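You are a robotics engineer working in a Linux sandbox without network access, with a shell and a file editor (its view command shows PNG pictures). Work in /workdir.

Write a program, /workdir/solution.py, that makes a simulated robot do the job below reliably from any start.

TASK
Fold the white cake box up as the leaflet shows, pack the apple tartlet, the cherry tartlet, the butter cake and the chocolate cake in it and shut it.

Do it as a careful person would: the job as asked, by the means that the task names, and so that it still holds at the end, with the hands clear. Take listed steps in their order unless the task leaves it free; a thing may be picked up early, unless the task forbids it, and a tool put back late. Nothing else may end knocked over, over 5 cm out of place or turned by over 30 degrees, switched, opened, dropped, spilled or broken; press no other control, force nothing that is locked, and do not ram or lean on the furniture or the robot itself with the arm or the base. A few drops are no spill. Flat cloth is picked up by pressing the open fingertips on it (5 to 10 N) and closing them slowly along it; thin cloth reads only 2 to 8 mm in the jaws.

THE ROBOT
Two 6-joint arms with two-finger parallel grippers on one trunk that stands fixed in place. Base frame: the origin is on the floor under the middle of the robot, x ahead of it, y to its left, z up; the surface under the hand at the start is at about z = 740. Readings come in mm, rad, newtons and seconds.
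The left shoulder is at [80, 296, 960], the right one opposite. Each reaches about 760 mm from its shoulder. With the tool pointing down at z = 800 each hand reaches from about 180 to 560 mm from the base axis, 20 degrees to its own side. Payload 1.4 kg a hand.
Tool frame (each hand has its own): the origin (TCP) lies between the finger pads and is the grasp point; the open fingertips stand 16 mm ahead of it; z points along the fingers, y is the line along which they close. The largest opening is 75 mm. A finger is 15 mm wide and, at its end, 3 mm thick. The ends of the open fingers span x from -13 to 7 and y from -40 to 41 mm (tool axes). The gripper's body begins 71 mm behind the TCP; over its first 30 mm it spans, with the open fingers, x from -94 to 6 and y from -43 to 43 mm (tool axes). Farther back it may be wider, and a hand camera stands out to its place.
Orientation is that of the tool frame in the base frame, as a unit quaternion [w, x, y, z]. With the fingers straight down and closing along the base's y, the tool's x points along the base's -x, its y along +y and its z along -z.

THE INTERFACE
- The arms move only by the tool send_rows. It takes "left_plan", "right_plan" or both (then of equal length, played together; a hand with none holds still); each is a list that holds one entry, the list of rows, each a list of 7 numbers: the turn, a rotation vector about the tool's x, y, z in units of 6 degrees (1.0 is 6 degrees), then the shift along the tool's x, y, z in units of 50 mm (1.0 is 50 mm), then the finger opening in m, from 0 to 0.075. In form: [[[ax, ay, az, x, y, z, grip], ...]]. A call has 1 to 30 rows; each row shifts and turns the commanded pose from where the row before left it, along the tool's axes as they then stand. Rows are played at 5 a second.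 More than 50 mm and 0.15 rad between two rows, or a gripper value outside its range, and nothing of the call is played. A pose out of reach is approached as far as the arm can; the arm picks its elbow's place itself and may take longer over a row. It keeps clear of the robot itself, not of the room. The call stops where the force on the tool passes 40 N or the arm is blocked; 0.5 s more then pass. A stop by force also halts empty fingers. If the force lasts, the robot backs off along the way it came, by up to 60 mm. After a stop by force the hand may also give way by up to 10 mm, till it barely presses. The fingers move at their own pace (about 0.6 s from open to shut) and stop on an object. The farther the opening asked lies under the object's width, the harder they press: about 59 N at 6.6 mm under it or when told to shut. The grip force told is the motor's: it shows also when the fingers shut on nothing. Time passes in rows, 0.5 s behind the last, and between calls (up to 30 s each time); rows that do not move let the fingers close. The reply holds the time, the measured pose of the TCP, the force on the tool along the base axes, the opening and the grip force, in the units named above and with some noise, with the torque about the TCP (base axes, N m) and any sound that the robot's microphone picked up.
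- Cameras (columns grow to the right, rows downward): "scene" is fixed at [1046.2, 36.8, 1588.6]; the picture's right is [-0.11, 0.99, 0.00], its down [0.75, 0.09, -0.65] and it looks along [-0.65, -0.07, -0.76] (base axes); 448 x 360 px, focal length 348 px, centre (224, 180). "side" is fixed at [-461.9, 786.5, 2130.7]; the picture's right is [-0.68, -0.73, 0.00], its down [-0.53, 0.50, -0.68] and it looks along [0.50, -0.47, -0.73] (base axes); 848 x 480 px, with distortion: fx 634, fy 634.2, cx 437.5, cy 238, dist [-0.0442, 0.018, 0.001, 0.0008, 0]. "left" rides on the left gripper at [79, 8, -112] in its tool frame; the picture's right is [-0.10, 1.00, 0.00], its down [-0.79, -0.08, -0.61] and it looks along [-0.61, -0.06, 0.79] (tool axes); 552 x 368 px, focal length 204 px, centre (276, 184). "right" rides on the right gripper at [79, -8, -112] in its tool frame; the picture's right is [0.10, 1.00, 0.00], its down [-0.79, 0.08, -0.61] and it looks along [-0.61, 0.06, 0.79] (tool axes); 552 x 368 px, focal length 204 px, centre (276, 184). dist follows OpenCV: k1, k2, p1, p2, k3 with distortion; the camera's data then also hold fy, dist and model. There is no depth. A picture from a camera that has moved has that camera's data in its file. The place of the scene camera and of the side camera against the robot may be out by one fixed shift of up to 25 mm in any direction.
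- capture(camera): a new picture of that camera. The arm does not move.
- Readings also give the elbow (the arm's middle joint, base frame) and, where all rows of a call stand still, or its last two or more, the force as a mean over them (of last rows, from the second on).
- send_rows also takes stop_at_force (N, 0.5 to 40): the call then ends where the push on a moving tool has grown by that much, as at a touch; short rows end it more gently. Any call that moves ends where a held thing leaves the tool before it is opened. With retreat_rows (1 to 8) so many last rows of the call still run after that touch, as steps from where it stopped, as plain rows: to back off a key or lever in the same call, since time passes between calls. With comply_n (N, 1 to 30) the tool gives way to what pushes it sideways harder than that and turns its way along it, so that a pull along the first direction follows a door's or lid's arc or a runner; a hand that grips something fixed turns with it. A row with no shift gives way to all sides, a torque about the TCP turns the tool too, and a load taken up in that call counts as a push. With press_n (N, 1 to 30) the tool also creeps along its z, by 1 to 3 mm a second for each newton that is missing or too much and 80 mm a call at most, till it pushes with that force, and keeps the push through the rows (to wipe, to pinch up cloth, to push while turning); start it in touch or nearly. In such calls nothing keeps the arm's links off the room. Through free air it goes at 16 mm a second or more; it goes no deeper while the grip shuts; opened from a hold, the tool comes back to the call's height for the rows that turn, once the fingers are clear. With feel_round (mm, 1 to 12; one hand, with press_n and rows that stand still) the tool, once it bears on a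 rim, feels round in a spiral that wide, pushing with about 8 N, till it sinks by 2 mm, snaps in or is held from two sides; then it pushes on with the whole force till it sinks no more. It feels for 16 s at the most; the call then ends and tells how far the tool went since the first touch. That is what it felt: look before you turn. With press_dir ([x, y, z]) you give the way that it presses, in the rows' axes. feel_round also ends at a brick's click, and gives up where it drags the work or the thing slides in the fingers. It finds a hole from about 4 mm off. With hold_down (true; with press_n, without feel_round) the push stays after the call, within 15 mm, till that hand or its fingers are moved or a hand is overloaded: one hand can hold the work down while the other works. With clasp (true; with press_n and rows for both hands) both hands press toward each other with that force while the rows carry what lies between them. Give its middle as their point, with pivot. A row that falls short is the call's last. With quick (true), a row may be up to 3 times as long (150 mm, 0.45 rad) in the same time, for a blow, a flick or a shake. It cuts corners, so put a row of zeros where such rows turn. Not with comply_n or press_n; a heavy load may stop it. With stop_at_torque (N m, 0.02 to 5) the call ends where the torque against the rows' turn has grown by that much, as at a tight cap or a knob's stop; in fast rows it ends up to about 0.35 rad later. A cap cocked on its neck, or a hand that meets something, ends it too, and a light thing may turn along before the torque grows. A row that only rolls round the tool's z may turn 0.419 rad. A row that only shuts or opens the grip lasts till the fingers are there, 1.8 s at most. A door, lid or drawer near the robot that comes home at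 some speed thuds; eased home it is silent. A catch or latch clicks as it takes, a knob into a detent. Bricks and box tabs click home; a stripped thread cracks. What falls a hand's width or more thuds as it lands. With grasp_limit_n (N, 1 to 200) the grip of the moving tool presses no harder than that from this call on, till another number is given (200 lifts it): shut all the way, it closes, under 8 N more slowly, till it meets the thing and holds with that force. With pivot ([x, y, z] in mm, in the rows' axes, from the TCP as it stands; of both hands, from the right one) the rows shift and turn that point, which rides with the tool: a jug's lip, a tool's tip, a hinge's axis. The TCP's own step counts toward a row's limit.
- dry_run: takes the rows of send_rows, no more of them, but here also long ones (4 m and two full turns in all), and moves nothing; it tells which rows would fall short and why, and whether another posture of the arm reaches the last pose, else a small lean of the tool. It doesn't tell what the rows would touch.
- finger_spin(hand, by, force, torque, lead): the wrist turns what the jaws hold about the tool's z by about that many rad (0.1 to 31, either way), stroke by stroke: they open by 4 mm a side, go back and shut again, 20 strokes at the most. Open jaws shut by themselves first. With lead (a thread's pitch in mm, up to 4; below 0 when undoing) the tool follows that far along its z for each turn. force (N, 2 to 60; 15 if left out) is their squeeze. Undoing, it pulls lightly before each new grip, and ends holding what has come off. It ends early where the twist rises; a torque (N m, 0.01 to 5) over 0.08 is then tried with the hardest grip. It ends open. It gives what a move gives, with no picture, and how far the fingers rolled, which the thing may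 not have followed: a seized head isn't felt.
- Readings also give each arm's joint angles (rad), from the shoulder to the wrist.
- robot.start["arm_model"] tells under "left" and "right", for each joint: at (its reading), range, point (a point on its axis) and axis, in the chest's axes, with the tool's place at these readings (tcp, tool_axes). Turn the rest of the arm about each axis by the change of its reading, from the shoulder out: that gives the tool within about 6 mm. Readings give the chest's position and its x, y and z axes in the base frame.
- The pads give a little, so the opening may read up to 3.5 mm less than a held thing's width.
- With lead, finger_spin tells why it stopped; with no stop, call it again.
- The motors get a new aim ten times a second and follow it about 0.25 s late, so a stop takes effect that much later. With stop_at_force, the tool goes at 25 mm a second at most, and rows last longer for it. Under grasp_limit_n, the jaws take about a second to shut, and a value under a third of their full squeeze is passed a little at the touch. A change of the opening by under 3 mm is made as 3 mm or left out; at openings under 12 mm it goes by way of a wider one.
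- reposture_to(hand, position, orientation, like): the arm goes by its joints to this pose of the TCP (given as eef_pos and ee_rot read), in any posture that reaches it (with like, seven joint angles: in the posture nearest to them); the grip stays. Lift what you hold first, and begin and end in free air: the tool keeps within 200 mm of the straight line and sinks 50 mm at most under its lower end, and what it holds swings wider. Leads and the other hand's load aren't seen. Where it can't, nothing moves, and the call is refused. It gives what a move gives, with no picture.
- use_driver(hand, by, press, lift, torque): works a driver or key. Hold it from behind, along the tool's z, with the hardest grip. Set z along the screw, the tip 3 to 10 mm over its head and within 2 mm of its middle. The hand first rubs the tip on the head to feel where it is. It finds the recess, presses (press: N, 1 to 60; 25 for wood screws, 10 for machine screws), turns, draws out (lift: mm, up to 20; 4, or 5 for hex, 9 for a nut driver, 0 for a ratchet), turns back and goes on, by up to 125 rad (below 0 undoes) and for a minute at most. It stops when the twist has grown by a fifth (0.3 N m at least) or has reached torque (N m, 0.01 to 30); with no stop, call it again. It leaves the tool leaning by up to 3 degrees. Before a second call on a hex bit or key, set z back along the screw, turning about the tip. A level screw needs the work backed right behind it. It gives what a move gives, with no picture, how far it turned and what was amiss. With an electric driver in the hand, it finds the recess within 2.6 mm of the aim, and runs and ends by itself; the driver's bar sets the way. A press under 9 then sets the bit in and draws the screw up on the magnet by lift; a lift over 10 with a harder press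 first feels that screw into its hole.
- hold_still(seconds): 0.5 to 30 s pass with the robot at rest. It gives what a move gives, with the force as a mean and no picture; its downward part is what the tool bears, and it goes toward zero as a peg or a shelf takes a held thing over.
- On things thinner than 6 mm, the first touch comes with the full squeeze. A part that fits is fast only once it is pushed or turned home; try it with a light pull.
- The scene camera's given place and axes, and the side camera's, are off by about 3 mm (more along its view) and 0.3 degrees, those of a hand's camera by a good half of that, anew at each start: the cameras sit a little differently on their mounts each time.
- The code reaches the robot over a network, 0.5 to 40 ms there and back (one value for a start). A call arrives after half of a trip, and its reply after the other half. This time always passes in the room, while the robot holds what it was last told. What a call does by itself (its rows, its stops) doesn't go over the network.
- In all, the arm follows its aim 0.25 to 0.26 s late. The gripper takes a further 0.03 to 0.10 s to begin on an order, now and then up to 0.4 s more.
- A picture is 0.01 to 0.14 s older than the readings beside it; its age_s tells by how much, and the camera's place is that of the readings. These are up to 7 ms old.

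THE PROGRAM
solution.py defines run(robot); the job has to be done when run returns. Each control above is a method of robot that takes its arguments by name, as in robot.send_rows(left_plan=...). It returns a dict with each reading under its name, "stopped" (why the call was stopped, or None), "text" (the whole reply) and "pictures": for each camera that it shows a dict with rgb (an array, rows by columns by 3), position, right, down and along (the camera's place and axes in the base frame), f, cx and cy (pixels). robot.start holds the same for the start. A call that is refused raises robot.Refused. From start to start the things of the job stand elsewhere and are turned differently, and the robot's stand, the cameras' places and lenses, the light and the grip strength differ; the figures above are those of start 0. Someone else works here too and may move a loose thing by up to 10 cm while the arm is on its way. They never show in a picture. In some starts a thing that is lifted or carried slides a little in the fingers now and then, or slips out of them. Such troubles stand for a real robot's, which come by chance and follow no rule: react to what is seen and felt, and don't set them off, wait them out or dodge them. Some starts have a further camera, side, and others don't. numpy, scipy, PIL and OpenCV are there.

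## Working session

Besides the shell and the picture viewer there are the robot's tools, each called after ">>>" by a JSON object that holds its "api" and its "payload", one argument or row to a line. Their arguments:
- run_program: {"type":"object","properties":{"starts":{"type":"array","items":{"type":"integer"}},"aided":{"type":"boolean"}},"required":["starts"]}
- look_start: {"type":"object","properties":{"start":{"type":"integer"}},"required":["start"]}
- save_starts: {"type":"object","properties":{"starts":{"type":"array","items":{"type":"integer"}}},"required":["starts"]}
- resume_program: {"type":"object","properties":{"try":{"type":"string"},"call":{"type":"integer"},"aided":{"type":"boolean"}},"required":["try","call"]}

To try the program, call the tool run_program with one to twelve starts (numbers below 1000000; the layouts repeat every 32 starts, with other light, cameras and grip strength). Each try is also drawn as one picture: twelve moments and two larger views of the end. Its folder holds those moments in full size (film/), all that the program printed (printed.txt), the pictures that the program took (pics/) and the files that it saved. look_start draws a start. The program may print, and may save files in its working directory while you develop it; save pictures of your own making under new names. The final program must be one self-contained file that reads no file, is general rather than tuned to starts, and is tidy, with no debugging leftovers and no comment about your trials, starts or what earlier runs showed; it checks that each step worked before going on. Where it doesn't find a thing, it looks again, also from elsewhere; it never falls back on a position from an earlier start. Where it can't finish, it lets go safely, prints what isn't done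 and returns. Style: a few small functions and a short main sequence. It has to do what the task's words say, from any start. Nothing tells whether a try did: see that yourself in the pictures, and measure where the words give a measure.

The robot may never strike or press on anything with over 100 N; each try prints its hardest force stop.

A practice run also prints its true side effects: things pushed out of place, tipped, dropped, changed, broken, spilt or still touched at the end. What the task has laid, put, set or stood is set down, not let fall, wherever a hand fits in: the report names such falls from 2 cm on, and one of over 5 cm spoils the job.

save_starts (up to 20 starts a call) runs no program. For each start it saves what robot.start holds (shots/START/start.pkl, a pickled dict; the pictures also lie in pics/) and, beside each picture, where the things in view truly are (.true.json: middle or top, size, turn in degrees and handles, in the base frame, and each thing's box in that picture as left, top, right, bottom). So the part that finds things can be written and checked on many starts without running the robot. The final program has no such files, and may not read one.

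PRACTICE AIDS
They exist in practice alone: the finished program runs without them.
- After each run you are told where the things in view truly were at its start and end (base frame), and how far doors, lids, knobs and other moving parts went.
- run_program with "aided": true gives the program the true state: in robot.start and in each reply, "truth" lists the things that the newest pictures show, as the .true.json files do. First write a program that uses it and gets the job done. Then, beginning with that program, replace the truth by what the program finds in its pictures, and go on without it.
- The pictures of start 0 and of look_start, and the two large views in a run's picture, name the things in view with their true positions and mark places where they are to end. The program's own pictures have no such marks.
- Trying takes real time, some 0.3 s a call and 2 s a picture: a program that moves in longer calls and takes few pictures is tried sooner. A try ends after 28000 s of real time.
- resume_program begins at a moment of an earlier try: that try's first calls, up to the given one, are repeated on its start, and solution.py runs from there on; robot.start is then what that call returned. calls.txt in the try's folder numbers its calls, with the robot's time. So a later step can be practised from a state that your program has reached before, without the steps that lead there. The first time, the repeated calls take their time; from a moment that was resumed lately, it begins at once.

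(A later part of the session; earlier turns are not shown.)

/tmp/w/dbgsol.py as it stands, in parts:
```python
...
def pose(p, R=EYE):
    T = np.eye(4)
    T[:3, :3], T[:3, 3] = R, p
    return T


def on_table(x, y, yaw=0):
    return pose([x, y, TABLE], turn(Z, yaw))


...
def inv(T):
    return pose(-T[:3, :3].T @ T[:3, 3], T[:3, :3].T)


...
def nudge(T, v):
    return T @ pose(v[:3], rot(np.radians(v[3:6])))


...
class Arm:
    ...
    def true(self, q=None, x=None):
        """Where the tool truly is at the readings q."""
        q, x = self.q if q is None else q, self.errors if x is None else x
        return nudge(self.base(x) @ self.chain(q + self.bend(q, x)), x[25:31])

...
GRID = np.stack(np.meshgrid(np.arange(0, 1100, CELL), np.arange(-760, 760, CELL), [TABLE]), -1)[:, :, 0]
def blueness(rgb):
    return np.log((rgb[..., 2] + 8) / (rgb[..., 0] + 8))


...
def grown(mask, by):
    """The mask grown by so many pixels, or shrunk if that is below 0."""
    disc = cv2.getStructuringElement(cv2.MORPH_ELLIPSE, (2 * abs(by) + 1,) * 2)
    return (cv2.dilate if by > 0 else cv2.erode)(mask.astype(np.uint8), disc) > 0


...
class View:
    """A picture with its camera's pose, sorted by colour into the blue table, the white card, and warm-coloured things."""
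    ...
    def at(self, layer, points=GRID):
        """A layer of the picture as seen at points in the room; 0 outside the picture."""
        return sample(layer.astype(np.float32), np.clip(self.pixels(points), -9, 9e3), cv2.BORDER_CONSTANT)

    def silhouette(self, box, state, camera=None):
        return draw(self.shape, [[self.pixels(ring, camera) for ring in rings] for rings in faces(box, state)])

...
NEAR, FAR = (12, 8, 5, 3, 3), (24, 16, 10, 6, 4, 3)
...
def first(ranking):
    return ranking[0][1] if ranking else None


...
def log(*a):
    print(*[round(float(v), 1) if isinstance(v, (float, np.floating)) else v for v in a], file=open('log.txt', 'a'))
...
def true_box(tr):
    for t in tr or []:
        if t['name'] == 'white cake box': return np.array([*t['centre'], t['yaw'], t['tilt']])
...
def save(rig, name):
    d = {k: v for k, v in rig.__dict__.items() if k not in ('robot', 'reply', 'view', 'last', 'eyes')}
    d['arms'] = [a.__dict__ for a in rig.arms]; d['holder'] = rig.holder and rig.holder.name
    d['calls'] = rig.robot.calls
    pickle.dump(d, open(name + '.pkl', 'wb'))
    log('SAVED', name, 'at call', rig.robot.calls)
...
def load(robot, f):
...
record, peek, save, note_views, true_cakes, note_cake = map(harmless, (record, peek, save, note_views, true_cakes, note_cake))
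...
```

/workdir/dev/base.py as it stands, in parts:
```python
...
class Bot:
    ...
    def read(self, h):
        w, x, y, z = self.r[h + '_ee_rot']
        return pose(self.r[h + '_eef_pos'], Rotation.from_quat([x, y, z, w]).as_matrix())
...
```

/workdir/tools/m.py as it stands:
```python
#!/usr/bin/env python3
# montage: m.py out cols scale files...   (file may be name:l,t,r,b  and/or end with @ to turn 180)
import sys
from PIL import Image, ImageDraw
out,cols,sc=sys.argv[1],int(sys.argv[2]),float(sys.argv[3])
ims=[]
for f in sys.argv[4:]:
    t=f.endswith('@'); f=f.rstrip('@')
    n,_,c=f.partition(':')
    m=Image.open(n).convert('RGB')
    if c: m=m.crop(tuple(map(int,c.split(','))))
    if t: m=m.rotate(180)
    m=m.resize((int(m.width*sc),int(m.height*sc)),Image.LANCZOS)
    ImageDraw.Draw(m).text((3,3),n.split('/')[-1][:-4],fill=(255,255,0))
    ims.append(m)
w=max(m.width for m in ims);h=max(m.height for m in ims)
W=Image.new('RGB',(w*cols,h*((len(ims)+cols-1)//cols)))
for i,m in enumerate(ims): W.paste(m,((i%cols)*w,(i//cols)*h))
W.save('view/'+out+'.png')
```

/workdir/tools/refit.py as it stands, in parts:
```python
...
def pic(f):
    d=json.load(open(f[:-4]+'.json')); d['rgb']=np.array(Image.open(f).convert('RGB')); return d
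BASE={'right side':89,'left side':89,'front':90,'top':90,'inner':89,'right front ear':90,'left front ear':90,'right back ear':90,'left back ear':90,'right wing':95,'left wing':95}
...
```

```bash
cd /workdir && cat > tools/pix.py <<'E'
import sys, glob, os; sys.path.insert(0,'/workdir/tools')
from refit import *
L={**pickle.load(open('/tmp/w/labels0.pkl','rb')),**pickle.load(open('/tmp/w/labels1.pkl','rb'))}
rng=np.random.default_rng(0); out=[]
for s,rows in sorted(L.items()):
    dirn=os.path.dirname(rows[0]['f'])
    cams={}
    for j in glob.glob(dirn+'/pics/*.json'):
        if 'true' in j: continue
        nm=j.split('_')[-1][:-5]
        if nm in('left','right'): cams[tuple(json.load(open(j))['position'])]=nm
    for r in rows:
        d=pickle.load(open(r['f'],'rb')); v=View(d['pic'])
        cam=cams.get(tuple(np.round(d['pic']['position'],1)))
        r['cam']=cam
        sil=np.unpackbits(r['sil']).reshape(v.shape)>0
        lit=v.rgb.max(2)>75
        lit[250:]&=np.abs(np.arange(552)-276)>175
        a=grown(sil,-3)&lit; b=grown(sil,25)&~grown(sil,3)&lit
        pick=lambda m: v.rgb[m][rng.integers(0,m.sum(),600)] if m.sum()>300 else None
        out.append((s,cam,r['f'],pick(a),pick(b)))
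pickle.dump(out,open('/tmp/w/pix.pkl','wb')); pickle.dump(L,open('/tmp/w/labels.pkl','wb'))
print(len(out),sum(o[1] is None for o in out))
E
time python3 tools/pix.py; cat > /tmp/w/st.py <<'E'
import pickle, numpy as np, collections
np.set_printoptions(precision=2,suppress=True,linewidth=200)
out=pickle.load(open('/tmp/w/pix.pkl','rb'))
G=collections.defaultdict(list)
for s,cam,f,a,b in out:
    if cam and a is not None and b is not None: G[s,cam].append((a,b))
def F(x):
    l=np.log(x+8); return np.stack([l[...,2]-l[...,0], l[...,1]-(l[...,0]+l[...,2])/2, l[...,1]],-1)
rows=[]
for k,v in G.items():
    A=F(np.vstack([a for a,b in v]));B=F(np.vstack([b for a,b in v]))
    rows.append((k,np.percentile(A[:,0],[5,50,95]),np.percentile(B[:,0],[8,50,95]),np.percentile(A[:,1],[10,50,90]),np.percentile(B[:,1],[10,50,90]),np.exp(np.median(A[:,2])),np.exp(np.median(B[:,2]))))
rows.sort(key=lambda r:r[2][1])
for r in rows[:14]+rows[20:-6:12]+rows[-6:]: print(*r[:5],int(r[5]),int(r[6]))
E
python3 /tmp/w/st.py
```

```text
2381 0
(453, 'left') [-0.32 -0.16 -0.08] [0.   0.22 0.43] [-0.03 -0.01 -0.  ] [-0.01  0.    0.01] 200 126
(2183, 'right') [-0.38 -0.12 -0.04] [-0.23  0.24  0.5 ] [-0.01 -0.    0.02] [0.01 0.02 0.04] 200 134
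(2397, 'right') [-0.33 -0.1  -0.01] [0.05 0.25 0.49] [-0.02  0.    0.02] [0.   0.03 0.05] 207 147
(1, 'left') [-0.15 -0.1  -0.03] [0.06 0.26 0.43] [-0.02 -0.01 -0.01] [-0.    0.01  0.02] 204 138
(2583, 'left') [-0.31 -0.12  0.  ] [0.02 0.26 0.54] [-0.07 -0.03 -0.01] [-0.05 -0.01  0.01] 152 107
(2397, 'left') [-0.34 -0.1  -0.  ] [-0.05  0.27  0.54] [-0.02 -0.    0.01] [-0.01  0.02  0.04] 208 142
(2511, 'right') [-0.39 -0.14 -0.08] [0.12 0.27 0.39] [-0.03 -0.02 -0.01] [-0.02 -0.01 -0.  ] 173 109
(527, 'left') [-0.21 -0.1  -0.01] [-0.1   0.27  0.54] [-0.03 -0.02 -0.01] [-0.02  0.    0.01] 176 114
(1092, 'right') [-0.51 -0.15 -0.1 ] [0.14 0.27 0.4 ] [-0.02 -0.01 -0.01] [-0.    0.01  0.01] 186 119
(2183, 'left') [-0.3  -0.1   0.02] [0.01 0.28 0.53] [-0.01 -0.    0.01] [0.   0.02 0.03] 199 133
(1648, 'left') [-0.24 -0.15 -0.02] [0.04 0.28 0.54] [-0.03 -0.02 -0.01] [-0.02 -0.    0.01] 193 113
(453, 'right') [-0.42 -0.13 -0.08] [0.1  0.28 0.44] [-0.01 -0.    0.01] [-0.    0.01  0.03] 196 125
(112, 'right') [-0.22 -0.09 -0.07] [0.22 0.29 0.39] [0.01 0.01 0.01] [0.03 0.04 0.04] 208 151
(1951, 'left') [-0.33 -0.13 -0.07] [0.16 0.29 0.4 ] [-0.02 -0.01 -0.01] [-0.    0.    0.01] 169 107
(1648, 'right') [-0.37 -0.12  0.01] [0.06 0.32 0.54] [-0.03 -0.02 -0.01] [-0.01 -0.    0.01] 189 115
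(1, 'right') [-0.24 -0.04  0.01] [0.19 0.34 0.49] [-0.02 -0.02 -0.01] [-0.01  0.    0.01] 204 142
(9, 'left') [-0.26 -0.09  0.01] [0.2  0.35 0.6 ] [-0.03 -0.01 -0.01] [-0.02 -0.    0.01] 188 112
(1916, 'left') [-0.14 -0.06 -0.02] [0.31 0.38 0.44] [-0.04 -0.03 -0.02] [-0.03 -0.01 -0.  ] 161 107
(2658, 'left') [-0.    0.    0.13] [-0.06  0.39  0.57] [-0.05 -0.    0.  ] [-0.04  0.01  0.03] 261 205
(46, 'right') [-0.14 -0.03  0.  ] [0.33 0.41 0.53] [-0.02 -0.01 -0.01] [0.01 0.04 0.05] 178 138
(2654, 'left') [-0.1  -0.03  0.08] [0.18 0.42 0.6 ] [-0.03 -0.02 -0.02] [-0.02 -0.01  0.  ] 182 117
(1681, 'left') [-0.1  -0.03  0.13] [0.31 0.43 0.7 ] [-0.04 -0.03 -0.03] [-0.02 -0.01 -0.  ] 175 97
(1224, 'left') [-0.16 -0.04  0.15] [0.27 0.46 0.7 ] [-0.04 -0.03 -0.02] [-0.03 -0.01  0.  ] 172 108
(1681, 'right') [-0.27 -0.06  0.08] [0.25 0.47 0.62] [-0.04 -0.02 -0.02] [-0.02 -0.01  0.01] 165 96
(1356, 'right') [-0.33 -0.    0.11] [0.37 0.49 0.7 ] [-0.02 -0.01 -0.01] [-0.    0.01  0.02] 183 115
(211, 'right') [-0.03  0.01  0.05] [0.44 0.51 0.59] [-0.04 -0.02  0.  ] [-0.02  0.    0.02] 252 172
(2442, 'right') [-0.06  0.04  0.09] [0.45 0.53 0.64] [-0.03 -0.02 -0.01] [-0.01  0.01  0.03] 172 114
(4, 'left') [-0.04  0.04  0.16] [0.44 0.56 0.72] [-0.03 -0.02 -0.01] [-0.01  0.    0.02] 172 110
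(1715, 'right') [-0.14  0.05  0.12] [0.46 0.56 0.66] [-0.02 -0.01 -0.01] [-0.01  0.01  0.02] 163 98
(1021, 'right') [-0.    0.06  0.12] [0.49 0.58 0.64] [-0.05 -0.03 -0.02] [-0.03 -0.01  0.01] 193 127
(2619, 'left') [-0.06  0.05  0.19] [0.44 0.58 0.76] [-0.02 -0.01 -0.01] [0.   0.01 0.02] 164 100
(1021, 'left') [-0.    0.07  0.14] [0.32 0.59 0.7 ] [-0.06 -0.03 -0.02] [-0.04 -0.01  0.01] 187 125
(4, 'right') [-0.1   0.08  0.21] [0.49 0.61 0.75] [-0.02 -0.01 -0.  ] [0.01 0.01 0.02] 158 103
real	1m55.361s
user	1m33.013s
sys	0m3.198s
```

>>> {"api": "save_starts", "payload": {
  "starts": [5000,5001,5002,5003,5004,5005,5006,5007,5008,5009,5010,5011,5012,5013,5014,5015,5016,5017,5018,5019]
}}

```text
shots/5000: start.pkl, pics/000_scene.true.json, pics/000_right.true.json, pics/000_left.true.json, pics/000_side.true.json
shots/5001: start.pkl, pics/000_scene.true.json, pics/000_right.true.json, pics/000_left.true.json, pics/000_side.true.json
shots/5002: start.pkl, pics/000_scene.true.json, pics/000_right.true.json, pics/000_left.true.json, pics/000_side.true.json
shots/5003: start.pkl, pics/000_scene.true.json, pics/000_right.true.json, pics/000_left.true.json, pics/000_side.true.json
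shots/5004: start.pkl, pics/000_scene.true.json, pics/000_right.true.json, pics/000_left.true.json, pics/000_side.true.json
shots/5005: start.pkl, pics/000_scene.true.json, pics/000_right.true.json, pics/000_left.true.json, pics/000_side.true.json
shots/5006: start.pkl, pics/000_scene.true.json, pics/000_right.true.json, pics/000_left.true.json, pics/000_side.true.json
shots/5007: start.pkl, pics/000_scene.true.json, pics/000_right.true.json, pics/000_left.true.json, pics/000_side.true.json
shots/5008: start.pkl, pics/000_scene.true.json, pics/000_right.true.json, pics/000_left.true.json, pics/000_side.true.json
shots/5009: start.pkl, pics/000_scene.true.json, pics/000_right.true.json, pics/000_left.true.json, pics/000_side.true.json
shots/5010: start.pkl, pics/000_scene.true.json, pics/000_right.true.json, pics/000_left.true.json, pics/000_side.true.json
shots/5011: start.pkl, pics/000_scene.true.json, pics/000_right.true.json, pics/000_left.true.json, pics/000_side.true.json
shots/5012: start.pkl, pics/000_scene.true.json, pics/000_right.true.json, pics/000_left.true.json, pics/000_side.true.json
shots/5013: start.pkl, pics/000_scene.true.json, pics/000_right.true.json, pics/000_left.true.json, pics/000_side.true.json
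shots/5014: start.pkl, pics/000_scene.true.json, pics/000_right.true.json, pics/000_left.true.json, pics/000_side.true.json
shots/5015: start.pkl, pics/000_scene.true.json, pics/000_right.true.json, pics/000_left.true.json, pics/000_side.true.json
shots/5016: start.pkl, pics/000_scene.true.json, pics/000_right.true.json, pics/000_left.true.json, pics/000_side.true.json
shots/5017: start.pkl, pics/000_scene.true.json, pics/000_right.true.json, pics/000_left.true.json, pics/000_side.true.json
shots/5018: start.pkl, pics/000_scene.true.json, pics/000_right.true.json, pics/000_left.true.json, pics/000_side.true.json
shots/5019: start.pkl, pics/000_scene.true.json, pics/000_right.true.json, pics/000_left.true.json, pics/000_side.true.json
```

```bash
cd /workdir; ls shots/5000 shots/5000/pics
```

```text
shots/5000:
pics
start.pkl

shots/5000/pics:
000_left.json
000_left.png
000_left.true.json
000_right.json
000_right.png
000_right.true.json
000_scene.json
000_scene.png
000_scene.true.json
000_side.json
000_side.png
000_side.true.json
```

>>> {"api": "save_starts", "payload": {
  "starts": [5020,5021,5022,5023,5024,5025,5026,5027,5028,5029,5030,5031,5032,5033,5034,5035,5036,5037,5038,5039]
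}}

```text
shots/5020: start.pkl, pics/000_scene.true.json, pics/000_right.true.json, pics/000_left.true.json, pics/000_side.true.json
shots/5021: start.pkl, pics/000_scene.true.json, pics/000_right.true.json, pics/000_left.true.json, pics/000_side.true.json
shots/5022: start.pkl, pics/000_scene.true.json, pics/000_right.true.json, pics/000_left.true.json, pics/000_side.true.json
shots/5023: start.pkl, pics/000_scene.true.json, pics/000_right.true.json, pics/000_left.true.json, pics/000_side.true.json
shots/5024: start.pkl, pics/000_scene.true.json, pics/000_right.true.json, pics/000_left.true.json, pics/000_side.true.json
shots/5025: start.pkl, pics/000_scene.true.json, pics/000_right.true.json, pics/000_left.true.json, pics/000_side.true.json
shots/5026: start.pkl, pics/000_scene.true.json, pics/000_right.true.json, pics/000_left.true.json, pics/000_side.true.json
shots/5027: start.pkl, pics/000_scene.true.json, pics/000_right.true.json, pics/000_left.true.json, pics/000_side.true.json
shots/5028: start.pkl, pics/000_scene.true.json, pics/000_right.true.json, pics/000_left.true.json, pics/000_side.true.json
shots/5029: start.pkl, pics/000_scene.true.json, pics/000_right.true.json, pics/000_left.true.json, pics/000_side.true.json
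shots/5030: start.pkl, pics/000_scene.true.json, pics/000_right.true.json, pics/000_left.true.json, pics/000_side.true.json
shots/5031: start.pkl, pics/000_scene.true.json, pics/000_right.true.json, pics/000_left.true.json, pics/000_side.true.json
shots/5032: start.pkl, pics/000_scene.true.json, pics/000_right.true.json, pics/000_left.true.json, pics/000_side.true.json
shots/5033: start.pkl, pics/000_scene.true.json, pics/000_right.true.json, pics/000_left.true.json, pics/000_side.true.json
shots/5034: start.pkl, pics/000_scene.true.json, pics/000_right.true.json, pics/000_left.true.json, pics/000_side.true.json
shots/5035: start.pkl, pics/000_scene.true.json, pics/000_right.true.json, pics/000_left.true.json, pics/000_side.true.json
shots/5036: start.pkl, pics/000_scene.true.json, pics/000_right.true.json, pics/000_left.true.json, pics/000_side.true.json
shots/5037: start.pkl, pics/000_scene.true.json, pics/000_right.true.json, pics/000_left.true.json, pics/000_side.true.json
shots/5038: start.pkl, pics/000_scene.true.json, pics/000_right.true.json, pics/000_left.true.json, pics/000_side.true.json
shots/5039: start.pkl, pics/000_scene.true.json, pics/000_right.true.json, pics/000_left.true.json, pics/000_side.true.json
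```

>>> {"api": "save_starts", "payload": {
  "starts": [5040,5041,5042,5043,5044,5045,5046,5047,5048,5049,5050,5051,5052,5053,5054,5055,5056,5057,5058,5059]
}}

```text
shots/5040: start.pkl, pics/000_scene.true.json, pics/000_right.true.json, pics/000_left.true.json, pics/000_side.true.json
shots/5041: start.pkl, pics/000_scene.true.json, pics/000_right.true.json, pics/000_left.true.json, pics/000_side.true.json
shots/5042: start.pkl, pics/000_scene.true.json, pics/000_right.true.json, pics/000_left.true.json, pics/000_side.true.json
shots/5043: start.pkl, pics/000_scene.true.json, pics/000_right.true.json, pics/000_left.true.json, pics/000_side.true.json
shots/5044: start.pkl, pics/000_scene.true.json, pics/000_right.true.json, pics/000_left.true.json, pics/000_side.true.json
shots/5045: start.pkl, pics/000_scene.true.json, pics/000_right.true.json, pics/000_left.true.json, pics/000_side.true.json
shots/5046: start.pkl, pics/000_scene.true.json, pics/000_right.true.json, pics/000_left.true.json, pics/000_side.true.json
shots/5047: start.pkl, pics/000_scene.true.json, pics/000_right.true.json, pics/000_left.true.json, pics/000_side.true.json
shots/5048: start.pkl, pics/000_scene.true.json, pics/000_right.true.json, pics/000_left.true.json, pics/000_side.true.json
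shots/5049: start.pkl, pics/000_scene.true.json, pics/000_right.true.json, pics/000_left.true.json, pics/000_side.true.json
shots/5050: start.pkl, pics/000_scene.true.json, pics/000_right.true.json, pics/000_left.true.json, pics/000_side.true.json
shots/5051: start.pkl, pics/000_scene.true.json, pics/000_right.true.json, pics/000_left.true.json, pics/000_side.true.json
shots/5052: start.pkl, pics/000_scene.true.json, pics/000_right.true.json, pics/000_left.true.json, pics/000_side.true.json
shots/5053: start.pkl, pics/000_scene.true.json, pics/000_right.true.json, pics/000_left.true.json, pics/000_side.true.json
shots/5054: start.pkl, pics/000_scene.true.json, pics/000_right.true.json, pics/000_left.true.json, pics/000_side.true.json
shots/5055: start.pkl, pics/000_scene.true.json, pics/000_right.true.json, pics/000_left.true.json, pics/000_side.true.json
shots/5056: start.pkl, pics/000_scene.true.json, pics/000_right.true.json, pics/000_left.true.json, pics/000_side.true.json
shots/5057: start.pkl, pics/000_scene.true.json, pics/000_right.true.json, pics/000_left.true.json, pics/000_side.true.json
shots/5058: start.pkl, pics/000_scene.true.json, pics/000_right.true.json, pics/000_left.true.json, pics/000_side.true.json
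shots/5059: start.pkl, pics/000_scene.true.json, pics/000_right.true.json, pics/000_left.true.json, pics/000_side.true.json
```

>>> {"api": "save_starts", "payload": {
  "starts": [5060,5061,5062,5063,5064,5065,5066,5067,5068,5069,5070,5071,5072,5073,5074,5075,5076,5077,5078,5079]
}}

```text
shots/5060: start.pkl, pics/000_scene.true.json, pics/000_right.true.json, pics/000_left.true.json, pics/000_side.true.json
shots/5061: start.pkl, pics/000_scene.true.json, pics/000_right.true.json, pics/000_left.true.json, pics/000_side.true.json
shots/5062: start.pkl, pics/000_scene.true.json, pics/000_right.true.json, pics/000_left.true.json, pics/000_side.true.json
shots/5063: start.pkl, pics/000_scene.true.json, pics/000_right.true.json, pics/000_left.true.json, pics/000_side.true.json
shots/5064: start.pkl, pics/000_scene.true.json, pics/000_right.true.json, pics/000_left.true.json, pics/000_side.true.json
shots/5065: start.pkl, pics/000_scene.true.json, pics/000_right.true.json, pics/000_left.true.json, pics/000_side.true.json
shots/5066: start.pkl, pics/000_scene.true.json, pics/000_right.true.json, pics/000_left.true.json, pics/000_side.true.json
shots/5067: start.pkl, pics/000_scene.true.json, pics/000_right.true.json, pics/000_left.true.json, pics/000_side.true.json
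shots/5068: start.pkl, pics/000_scene.true.json, pics/000_right.true.json, pics/000_left.true.json, pics/000_side.true.json
shots/5069: start.pkl, pics/000_scene.true.json, pics/000_right.true.json, pics/000_left.true.json, pics/000_side.true.json
shots/5070: start.pkl, pics/000_scene.true.json, pics/000_right.true.json, pics/000_left.true.json, pics/000_side.true.json
shots/5071: start.pkl, pics/000_scene.true.json, pics/000_right.true.json, pics/000_left.true.json, pics/000_side.true.json
shots/5072: start.pkl, pics/000_scene.true.json, pics/000_right.true.json, pics/000_left.true.json, pics/000_side.true.json
shots/5073: start.pkl, pics/000_scene.true.json, pics/000_right.true.json, pics/000_left.true.json, pics/000_side.true.json
shots/5074: start.pkl, pics/000_scene.true.json, pics/000_right.true.json, pics/000_left.true.json, pics/000_side.true.json
shots/5075: start.pkl, pics/000_scene.true.json, pics/000_right.true.json, pics/000_left.true.json, pics/000_side.true.json
shots/5076: start.pkl, pics/000_scene.true.json, pics/000_right.true.json, pics/000_left.true.json, pics/000_side.true.json
shots/5077: start.pkl, pics/000_scene.true.json, pics/000_right.true.json, pics/000_left.true.json, pics/000_side.true.json
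shots/5078: start.pkl, pics/000_scene.true.json, pics/000_right.true.json, pics/000_left.true.json, pics/000_side.true.json
shots/5079: start.pkl, pics/000_scene.true.json, pics/000_right.true.json, pics/000_left.true.json, pics/000_side.true.json
```

>>> {"api": "save_starts", "payload": {
  "starts": [5080,5081,5082,5083,5084,5085,5086,5087,5088,5089,5090,5091,5092,5093,5094,5095,5096,5097,5098,3316]
}}

```text
shots/5080: start.pkl, pics/000_scene.true.json, pics/000_right.true.json, pics/000_left.true.json, pics/000_side.true.json
shots/5081: start.pkl, pics/000_scene.true.json, pics/000_right.true.json, pics/000_left.true.json, pics/000_side.true.json
shots/5082: start.pkl, pics/000_scene.true.json, pics/000_right.true.json, pics/000_left.true.json, pics/000_side.true.json
shots/5083: start.pkl, pics/000_scene.true.json, pics/000_right.true.json, pics/000_left.true.json, pics/000_side.true.json
shots/5084: start.pkl, pics/000_scene.true.json, pics/000_right.true.json, pics/000_left.true.json, pics/000_side.true.json
shots/5085: start.pkl, pics/000_scene.true.json, pics/000_right.true.json, pics/000_left.true.json, pics/000_side.true.json
shots/5086: start.pkl, pics/000_scene.true.json, pics/000_right.true.json, pics/000_left.true.json, pics/000_side.true.json
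shots/5087: start.pkl, pics/000_scene.true.json, pics/000_right.true.json, pics/000_left.true.json, pics/000_side.true.json
shots/5088: start.pkl, pics/000_scene.true.json, pics/000_right.true.json, pics/000_left.true.json, pics/000_side.true.json
shots/5089: start.pkl, pics/000_scene.true.json, pics/000_right.true.json, pics/000_left.true.json, pics/000_side.true.json
shots/5090: start.pkl, pics/000_scene.true.json, pics/000_right.true.json, pics/000_left.true.json, pics/000_side.true.json
shots/5091: start.pkl, pics/000_scene.true.json, pics/000_right.true.json, pics/000_left.true.json, pics/000_side.true.json
shots/5092: start.pkl, pics/000_scene.true.json, pics/000_right.true.json, pics/000_left.true.json, pics/000_side.true.json
shots/5093: start.pkl, pics/000_scene.true.json, pics/000_right.true.json, pics/000_left.true.json, pics/000_side.true.json
shots/5094: start.pkl, pics/000_scene.true.json, pics/000_right.true.json, pics/000_left.true.json, pics/000_side.true.json
shots/5095: start.pkl, pics/000_scene.true.json, pics/000_right.true.json, pics/000_left.true.json, pics/000_side.true.json
shots/5096: start.pkl, pics/000_scene.true.json, pics/000_right.true.json, pics/000_left.true.json, pics/000_side.true.json
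shots/5097: start.pkl, pics/000_scene.true.json, pics/000_right.true.json, pics/000_left.true.json, pics/000_side.true.json
shots/5098: start.pkl, pics/000_scene.true.json, pics/000_right.true.json, pics/000_left.true.json, pics/000_side.true.json
shots/3316: start.pkl, pics/000_scene.true.json, pics/000_right.true.json, pics/000_left.true.json, pics/000_side.true.json
```

```bash
cd /workdir && cat > /tmp/w/var2.py <<'E'
import glob,re
from PIL import Image, ImageDraw
ss=list(range(5000,5099))+[3316]
W=Image.new('RGB',(12*160,9*107))
for i,s in enumerate(ss):
    m=Image.open(f'shots/{s}/pics/000_right.png').convert('RGB').resize((160,107)); ImageDraw.Draw(m).text((2,95),str(s),fill=(255,255,0)); W.paste(m,(i%12*160,i//12*107))
W.save('view/a.png')
E
python3 /tmp/w/var2.py; python3 - <<'E'
import json,glob
for f in ['shots/3316/pics/000_right.json']: print(open('/workdir/'+f).read())
E
```

```text
{"position": [175.8, -107.5, 1120.7], "right": [-0.0991, 0.995, 0.0096], "down": [0.7874, 0.0725, 0.6122], "along": [0.6085, 0.0681, -0.7906], "f": 204.2, "cx": 276.0, "cy": 184.0, "age_s": 0.045}
```

View /workdir/view/a.png

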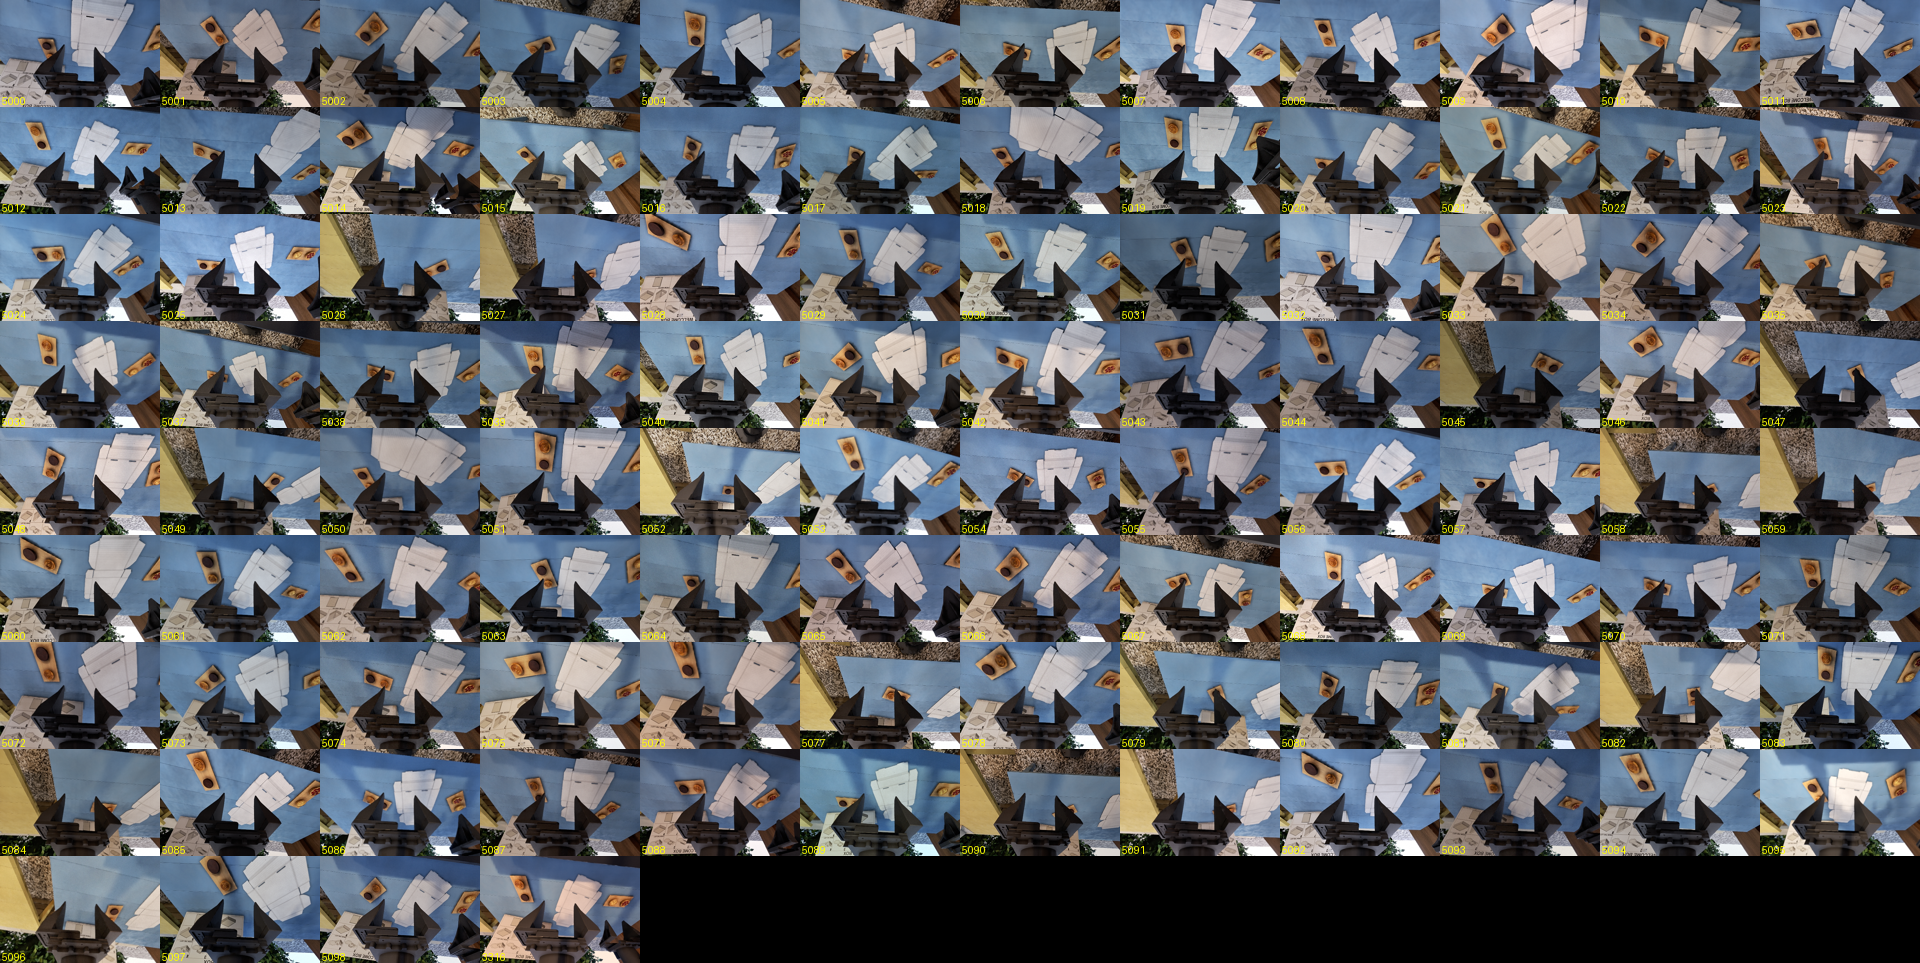

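```bash
cd /workdir && cat > /tmp/w/sc.py <<'E'
import pickle, numpy as np, collections, cv2
from PIL import Image, ImageDraw
out=pickle.load(open('/tmp/w/pix.pkl','rb'))
G=collections.defaultdict(list)
for s,cam,f,a,b in out:
    if cam and a is not None and b is not None: G[s,cam].append((a,b))
keys=[(453,'left'),(2183,'right'),(2397,'right'),(2583,'left'),(2397,'left'),(527,'left'),(1648,'left'),(9,'left'),(2658,'left'),(2658,'right'),(1681,'left'),(1356,'right'),(2619,'left'),(4,'right'),(1882,'left'),(2116,'left'),(2149,'right'),(1224,'left')]
W=Image.new('RGB',(6*310,3*270))
for i,k in enumerate(keys):
    H=[]
    for j in (0,1):
        x=np.vstack([p[j] for p in G[k]]); b=np.log((x[:,2]+8)/(x[:,0]+8))
        h=np.histogram2d(255-x[:,1],b,(np.arange(-2,258,2),np.arange(-0.6,0.91,0.01)))[0]
        H.append(np.clip(np.log1p(h)/4,0,1))
    im=np.uint8(255*np.dstack([H[0],0.5*H[1],H[1]])); im[:,60,1]=120; im[[27,52,77],:,1]|=50
    m=Image.fromarray(im).resize((300,258)); ImageDraw.Draw(m).text((2,245),str(k),fill=(255,255,0)); W.paste(m,(i%6*310,i//6*270))
W.save('/workdir/view/a.png')
E
python3 /tmp/w/sc.py
```

```text
(no output)
```

View /workdir/view/a.png

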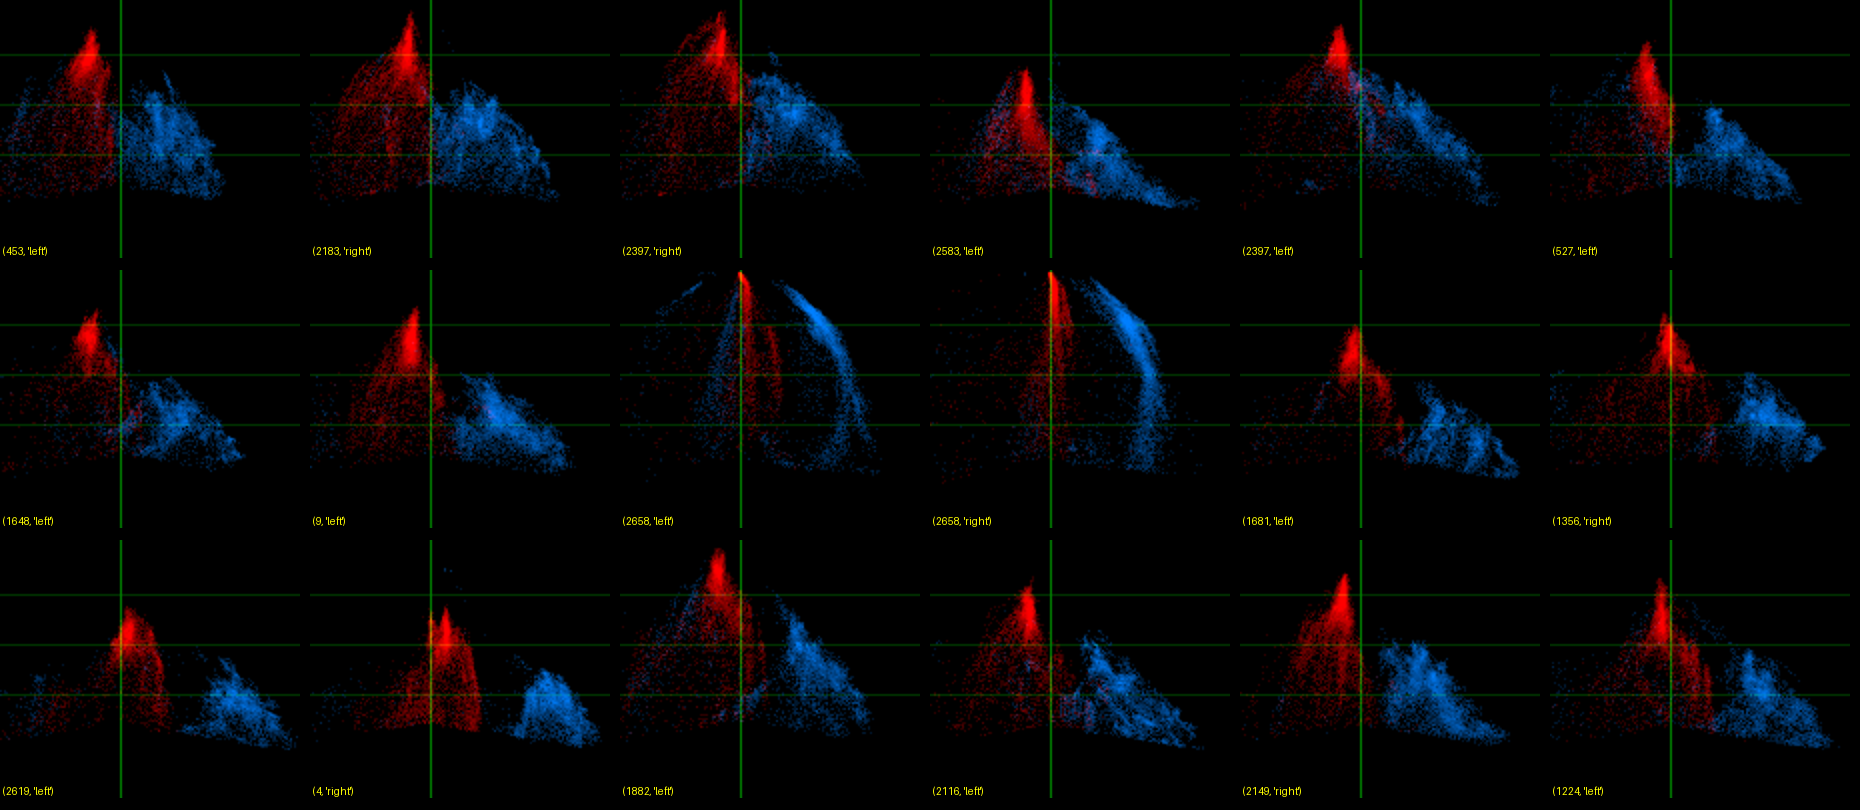

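```bash
cd /workdir && cat > tools/white.py <<'E'
# per labelled picture: whitest colour on the working area, present-rule classes at the sampled pixels
import sys, glob, os; sys.path.insert(0,'/workdir/tools')
from refit import *
L=pickle.load(open('/tmp/w/labels.pkl','rb'))
rng=np.random.default_rng(0); out=[]
AREA=GRID[np.linalg.norm(GRID[...,:2]-(420,0),axis=-1)<240][None]
def whitest(v):
    seen=v.at(v.rgb,AREA)[0]
    return np.median(seen[np.argsort(seen.min(1))[-400:]],0)
def add(s,cam,f,v,sil):
    lit=v.rgb.max(2)>75
    lit[250:]&=np.abs(np.arange(552)-276)>175
    a=grown(sil,-3)&lit; b=grown(sil,25)&~grown(sil,3)&lit
    if min(a.sum(),b.sum())<300: return
    blue=blueness(v.rgb); bluish=(blue>0.2)&(v.rgb[...,2]>70)
    table, light = np.median(np.r_[0.4, blue[bluish]]), np.median(np.r_[120, v.rgb[bluish, 2]])
    white = np.median(np.r_[0, blue[(np.abs(blue) < 0.22) & (v.rgb.min(2) > 120)]])
    pick=lambda m: v.rgb[m][rng.integers(0,m.sum(),600)]
    out.append(dict(s=s,cam=cam,f=f,a=pick(a),b=pick(b),old=(table,light,white),w=whitest(v)))
for s,rows in sorted(L.items()):
    for r in rows:
        d=pickle.load(open(r['f'],'rb')); v=View(d['pic'])
        add(s,r['cam'],r['f'],v,np.unpackbits(r['sil']).reshape(v.shape)>0)
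for s in list(range(5000,5099))+[3316]:
    for cam in('left','right'):
        f=f'shots/{s}/pics/000_{cam}.png'; v=View(pic(f))
        tb=[true_box(json.load(open(g))['things']) for g in glob.glob(f'shots/{s}/pics/*.true.json')]
        tb=[t for t in tb if t is not None][0]
        C=inv(on_table(*tb[[0,1,3]]))@v.pose
        fit=v.fit(C,np.diag(np.r_[8,8,8,4,4,4]**2.),{}, {},FAR)
        if fit: add(s,cam,f,v,v.silhouette(np.eye(4),{},nudge(C,fit[0]))>0)
P='runs/084_start3316/pics/'
for n,st in ((598,dict(back=90,lid=58,flap=55)),(600,dict(back=90,lid=58,flap=55)),(619,dict(back=86,lid=80,flap=90)),(659,dict(back=86,lid=83,flap=104))):
    v=View(pic(f'{P}{n}_right.png')); best=None
    for yaw,dx,y in itertools.product((-8,0,8),(-20,0,20),(-60,-40,-20,0)):
        C=inv(on_table(v.pose[0,3]+dx,y,yaw))@v.pose
        f=v.fit(C,np.diag(np.r_[20,20,6,4,4,8]**2.),{**BASE,**st},dict(lid=8,flap=8,back=2),FAR)
        if f and (best is None or v.stats[0]>best[0]): best=v.stats[0],nudge(C,f[0]),f[2]
    add(3316,'right',f'{P}{n}_right.png',v,v.silhouette(np.eye(4),best[2],best[1])>0)
pickle.dump(out,open('/tmp/w/pix2.pkl','wb')); print(len(out))
E
time python3 tools/white.py; cat > /tmp/w/ev.py <<'E'
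import pickle, numpy as np, collections, itertools
np.set_printoptions(precision=3,suppress=True,linewidth=200)
D=pickle.load(open('/tmp/w/pix2.pkl','rb'))
bl=lambda x: np.log((x[...,2]+8)/(x[...,0]+8))
best={};first={}
for d in D:
    k=d['s'],d['cam']
    first.setdefault(k,d['w'])
    if k not in best or d['w'].min()>best[k].min(): best[k]=d['w']
    d['W']=best[k]; d['W1']=first[k]
X=np.array([[d['a'],d['b']] for d in D]); B=bl(X)
old=np.array([d['old'] for d in D])[:,:,None,None]
def score(card,table,name,show=0):
    e=1.0*card-table; ec,er=e[:,0].mean(1),e[:,1].mean(1)
    fc=card[:,1].mean(1); ft=table[:,0].mean(1); con=(ec-er)/2
    print(f'{name:28s} card {ec.mean():.3f} ring {er.mean():.3f} contrast pct .2/1/5/50',np.percentile(con,[.2,1,5,50]),'falsecard>.25:',(fc>.25).sum(),'falsetable>.15:',(ft>.15).sum())
    if show:
        for i in np.argsort(con)[:show]: print('   ',D[i]['f'],D[i]['cam'],ec[i].round(2),er[i].round(2),fc[i].round(2),ft[i].round(2))
    return con
if __name__=='__main__':
    t,l,w=old[:,0],old[:,1],old[:,2]
    score((B<0.37*t+0.63*w)&(B>t-0.75)&(X.min(-1)>75),(B>0.55*t+0.45*w)&(X[...,2]>np.maximum(60,0.37*l)),'present',8)
    for key in('W','W1','w'):
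        W=np.array([d[key] for d in D])[:,None,None]; rel=B-bl(W); dark=1-X[...,1]/W[...,1]
        for c1,c2,s in ((.15,.22,0),(.1,.15,.15),(.08,.14,.25),(.05,.1,.3),(.12,.18,.15),(.1,.13,.2)):
            score((rel<c1+s*dark)&(rel>-.35)&(X.min(-1)>75),(rel>c2+s*dark)&(X[...,2]>np.maximum(60,0.3*W[...,2])),f'{key} {c1} {c2} {s}')
E
python3 /tmp/w/ev.py
```

```text
2584
present                      card 0.954 ring -0.895 contrast pct .2/1/5/50 [0.298 0.498 0.723 0.964] falsecard>.25: 53 falsetable>.15: 5
    runs/073_start1648/look610.pkl right 0.43 0.06 0.46 0.0
    runs/079_start2183/look324.pkl right 0.75 0.26 0.6 0.0
    runs/079_start2183/look403.pkl right 0.82 0.25 0.42 0.0
    runs/084_start3316/pics/619_right.png right 0.92 0.35 0.66 0.0
    runs/084_start3316/pics/600_right.png right 0.98 0.39 0.67 0.0
    runs/079_start2397/look424.pkl right 0.9 0.31 0.46 0.0
    runs/079_start2397/look611.pkl left 0.62 0.01 0.46 0.0
    runs/084_start3316/pics/598_right.png right 0.98 0.34 0.64 0.0
W 0.15 0.22 0                card 0.950 ring -0.919 contrast pct .2/1/5/50 [0.407 0.573 0.763 0.966] falsecard>.25: 25 falsetable>.15: 10
W 0.1 0.15 0.15              card 0.950 ring -0.915 contrast pct .2/1/5/50 [0.397 0.573 0.758 0.966] falsecard>.25: 25 falsetable>.15: 12
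W 0.08 0.14 0.25             card 0.956 ring -0.895 contrast pct .2/1/5/50 [0.389 0.551 0.726 0.962] falsecard>.25: 33 falsetable>.15: 6
W 0.05 0.1 0.3               card 0.946 ring -0.902 contrast pct .2/1/5/50 [0.289 0.562 0.732 0.959] falsecard>.25: 30 falsetable>.15: 12
W 0.12 0.18 0.15             card 0.958 ring -0.901 contrast pct .2/1/5/50 [0.425 0.559 0.738 0.964] falsecard>.25: 28 falsetable>.15: 6
W 0.1 0.13 0.2               card 0.955 ring -0.910 contrast pct .2/1/5/50 [0.379 0.562 0.749 0.966] falsecard>.25: 32 falsetable>.15: 16
W1 0.15 0.22 0               card 0.950 ring -0.921 contrast pct .2/1/5/50 [0.38  0.569 0.766 0.966] falsecard>.25: 23 falsetable>.15: 12
W1 0.1 0.15 0.15             card 0.948 ring -0.918 contrast pct .2/1/5/50 [0.3   0.562 0.761 0.966] falsecard>.25: 24 falsetable>.15: 20
W1 0.08 0.14 0.25            card 0.951 ring -0.901 contrast pct .2/1/5/50 [0.321 0.556 0.737 0.962] falsecard>.25: 28 falsetable>.15: 11
W1 0.05 0.1 0.3              card 0.933 ring -0.908 contrast pct .2/1/5/50 [0.167 0.541 0.733 0.956] falsecard>.25: 25 falsetable>.15: 13
W1 0.12 0.18 0.15            card 0.957 ring -0.905 contrast pct .2/1/5/50 [0.409 0.571 0.745 0.964] falsecard>.25: 26 falsetable>.15: 6
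W1 0.1 0.13 0.2              card 0.952 ring -0.914 contrast pct .2/1/5/50 [0.226 0.569 0.755 0.966] falsecard>.25: 27 falsetable>.15: 20
w 0.15 0.22 0                card 0.949 ring -0.917 contrast pct .2/1/5/50 [0.296 0.575 0.762 0.966] falsecard>.25: 25 falsetable>.15: 15
w 0.1 0.15 0.15              card 0.947 ring -0.917 contrast pct .2/1/5/50 [0.318 0.587 0.759 0.965] falsecard>.25: 24 falsetable>.15: 17
w 0.08 0.14 0.25             card 0.951 ring -0.900 contrast pct .2/1/5/50 [0.336 0.57  0.734 0.961] falsecard>.25: 31 falsetable>.15: 11
w 0.05 0.1 0.3               card 0.937 ring -0.908 contrast pct .2/1/5/50 [0.291 0.567 0.745 0.958] falsecard>.25: 24 falsetable>.15: 15
w 0.12 0.18 0.15             card 0.956 ring -0.903 contrast pct .2/1/5/50 [0.318 0.565 0.745 0.963] falsecard>.25: 29 falsetable>.15: 10
w 0.1 0.13 0.2               card 0.952 ring -0.913 contrast pct .2/1/5/50 [0.34  0.576 0.759 0.966] falsecard>.25: 32 falsetable>.15: 15
real	2m35.632s
user	2m29.286s
sys	0m2.944s
```

```bash
cd /workdir && cat > /tmp/w/ev2.py <<'E'
import sys; sys.path[:0]=['/tmp/w','/workdir/tools']
from ev import *
from refit import pic, View, blueness, grown
from PIL import Image
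W=np.array([d['W'] for d in D])[:,None,None]; rel=B-bl(W); dark=1-X[...,1]/W[...,1]
for c1,c2,s in itertools.product((.09,.11,.13,.15),(.16,.18,.2,.22),(0,)):
    score((rel<c1+s*dark)&(rel>-.35)&(X.min(-1)>75),(rel>c2+s*dark)&(X[...,2]>np.maximum(60,0.3*W[...,2])),f'W {c1} {c2} {s}')
con=score((rel<.12)&(rel>-.35)&(X.min(-1)>75),(rel>.19)&(X[...,2]>np.maximum(60,0.3*W[...,2])),'x',12)
idx=list(np.argsort(con)[:10])+[i for i,d in enumerate(D) if '084' in d['f']][::3]
for n,i in enumerate(idx):
    f=D[i]['f']; p=pickle.load(open(f,'rb'))['pic'] if f.endswith('pkl') else pic(f); v=View(p)
    r=blueness(v.rgb)-bl(D[i]['W'])
    card=(r<.12)&(r>-.35)&(v.rgb.min(2)>75); table=(r>.19)&(v.rgb[...,2]>max(60,.3*D[i]['W'][2]))
    e=np.dstack([grown(card,-2),0*r,grown(table,-2)])*255
    Image.fromarray(np.uint8(np.hstack([p['rgb'],e]))).save(f'/tmp/w/e{n:02d}.png')
E
rm /tmp/w/e*.png; python3 /tmp/w/ev2.py; python3 tools/m.py a 3 0.57 /tmp/w/e[01]*.png
```

```text
W 0.09 0.16 0                card 0.909 ring -0.935 contrast pct .2/1/5/50 [0.2 0.5 0.7 1. ] falsecard>.25: 17 falsetable>.15: 46
W 0.09 0.18 0                card 0.913 ring -0.932 contrast pct .2/1/5/50 [0.4 0.5 0.7 1. ] falsecard>.25: 17 falsetable>.15: 30
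W 0.09 0.2 0                 card 0.916 ring -0.928 contrast pct .2/1/5/50 [0.4 0.6 0.7 1. ] falsecard>.25: 17 falsetable>.15: 23
W 0.09 0.22 0                card 0.917 ring -0.923 contrast pct .2/1/5/50 [0.4 0.5 0.7 1. ] falsecard>.25: 17 falsetable>.15: 10
W 0.11 0.16 0                card 0.924 ring -0.933 contrast pct .2/1/5/50 [0.2 0.6 0.7 1. ] falsecard>.25: 19 falsetable>.15: 46
W 0.11 0.18 0                card 0.928 ring -0.931 contrast pct .2/1/5/50 [0.3 0.6 0.7 1. ] falsecard>.25: 19 falsetable>.15: 30
W 0.11 0.2 0                 card 0.931 ring -0.927 contrast pct .2/1/5/50 [0.3 0.6 0.8 1. ] falsecard>.25: 19 falsetable>.15: 23
W 0.11 0.22 0                card 0.932 ring -0.922 contrast pct .2/1/5/50 [0.4 0.6 0.8 1. ] falsecard>.25: 19 falsetable>.15: 10
W 0.13 0.16 0                card 0.933 ring -0.932 contrast pct .2/1/5/50 [0.2 0.6 0.8 1. ] falsecard>.25: 21 falsetable>.15: 46
W 0.13 0.18 0                card 0.938 ring -0.930 contrast pct .2/1/5/50 [0.3 0.6 0.8 1. ] falsecard>.25: 21 falsetable>.15: 30
W 0.13 0.2 0                 card 0.941 ring -0.926 contrast pct .2/1/5/50 [0.3 0.6 0.8 1. ] falsecard>.25: 21 falsetable>.15: 23
W 0.13 0.22 0                card 0.942 ring -0.921 contrast pct .2/1/5/50 [0.4 0.6 0.8 1. ] falsecard>.25: 21 falsetable>.15: 10
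W 0.15 0.16 0                card 0.941 ring -0.931 contrast pct .2/1/5/50 [0.3 0.6 0.8 1. ] falsecard>.25: 25 falsetable>.15: 46
W 0.15 0.18 0                card 0.945 ring -0.928 contrast pct .2/1/5/50 [0.4 0.6 0.8 1. ] falsecard>.25: 25 falsetable>.15: 30
W 0.15 0.2 0                 card 0.948 ring -0.924 contrast pct .2/1/5/50 [0.4 0.6 0.8 1. ] falsecard>.25: 25 falsetable>.15: 23
W 0.15 0.22 0                card 0.950 ring -0.919 contrast pct .2/1/5/50 [0.4 0.6 0.8 1. ] falsecard>.25: 25 falsetable>.15: 10
x                            card 0.935 ring -0.928 contrast pct .2/1/5/50 [0.3 0.6 0.8 1. ] falsecard>.25: 19 falsetable>.15: 27
    shots/5026/pics/000_right.png right 0.02 0.89 0.89 0.0
    runs/059_start885/look725.pkl left -0.65 -0.6 0.16 0.77
    runs/059_start885/look712.pkl left -0.39 -0.7 0.11 0.59
    runs/058_start629/look222.pkl left 0.96 0.52 0.72 0.0
    runs/059_start1127/look747.pkl left 0.1 -0.53 0.23 0.13
    runs/079_start2397/look611.pkl left 0.47 -0.19 0.29 0.08
    runs/059_start1127/look735.pkl left -0.14 -0.95 0.02 0.16
    runs/059_start1127/look718.pkl left 0.17 -0.68 0.16 0.13
    runs/059_start885/look739.pkl left 0.2 -0.67 0.14 0.28
    runs/083_start2658/look254.pkl left 0.68 -0.25 0.36 0.05
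    runs/059_start1127/look733.pkl left 0.23 -0.71 0.14 0.09
    runs/057_start386/look188.pkl right 0.99 0.04 0.49 0.0
```

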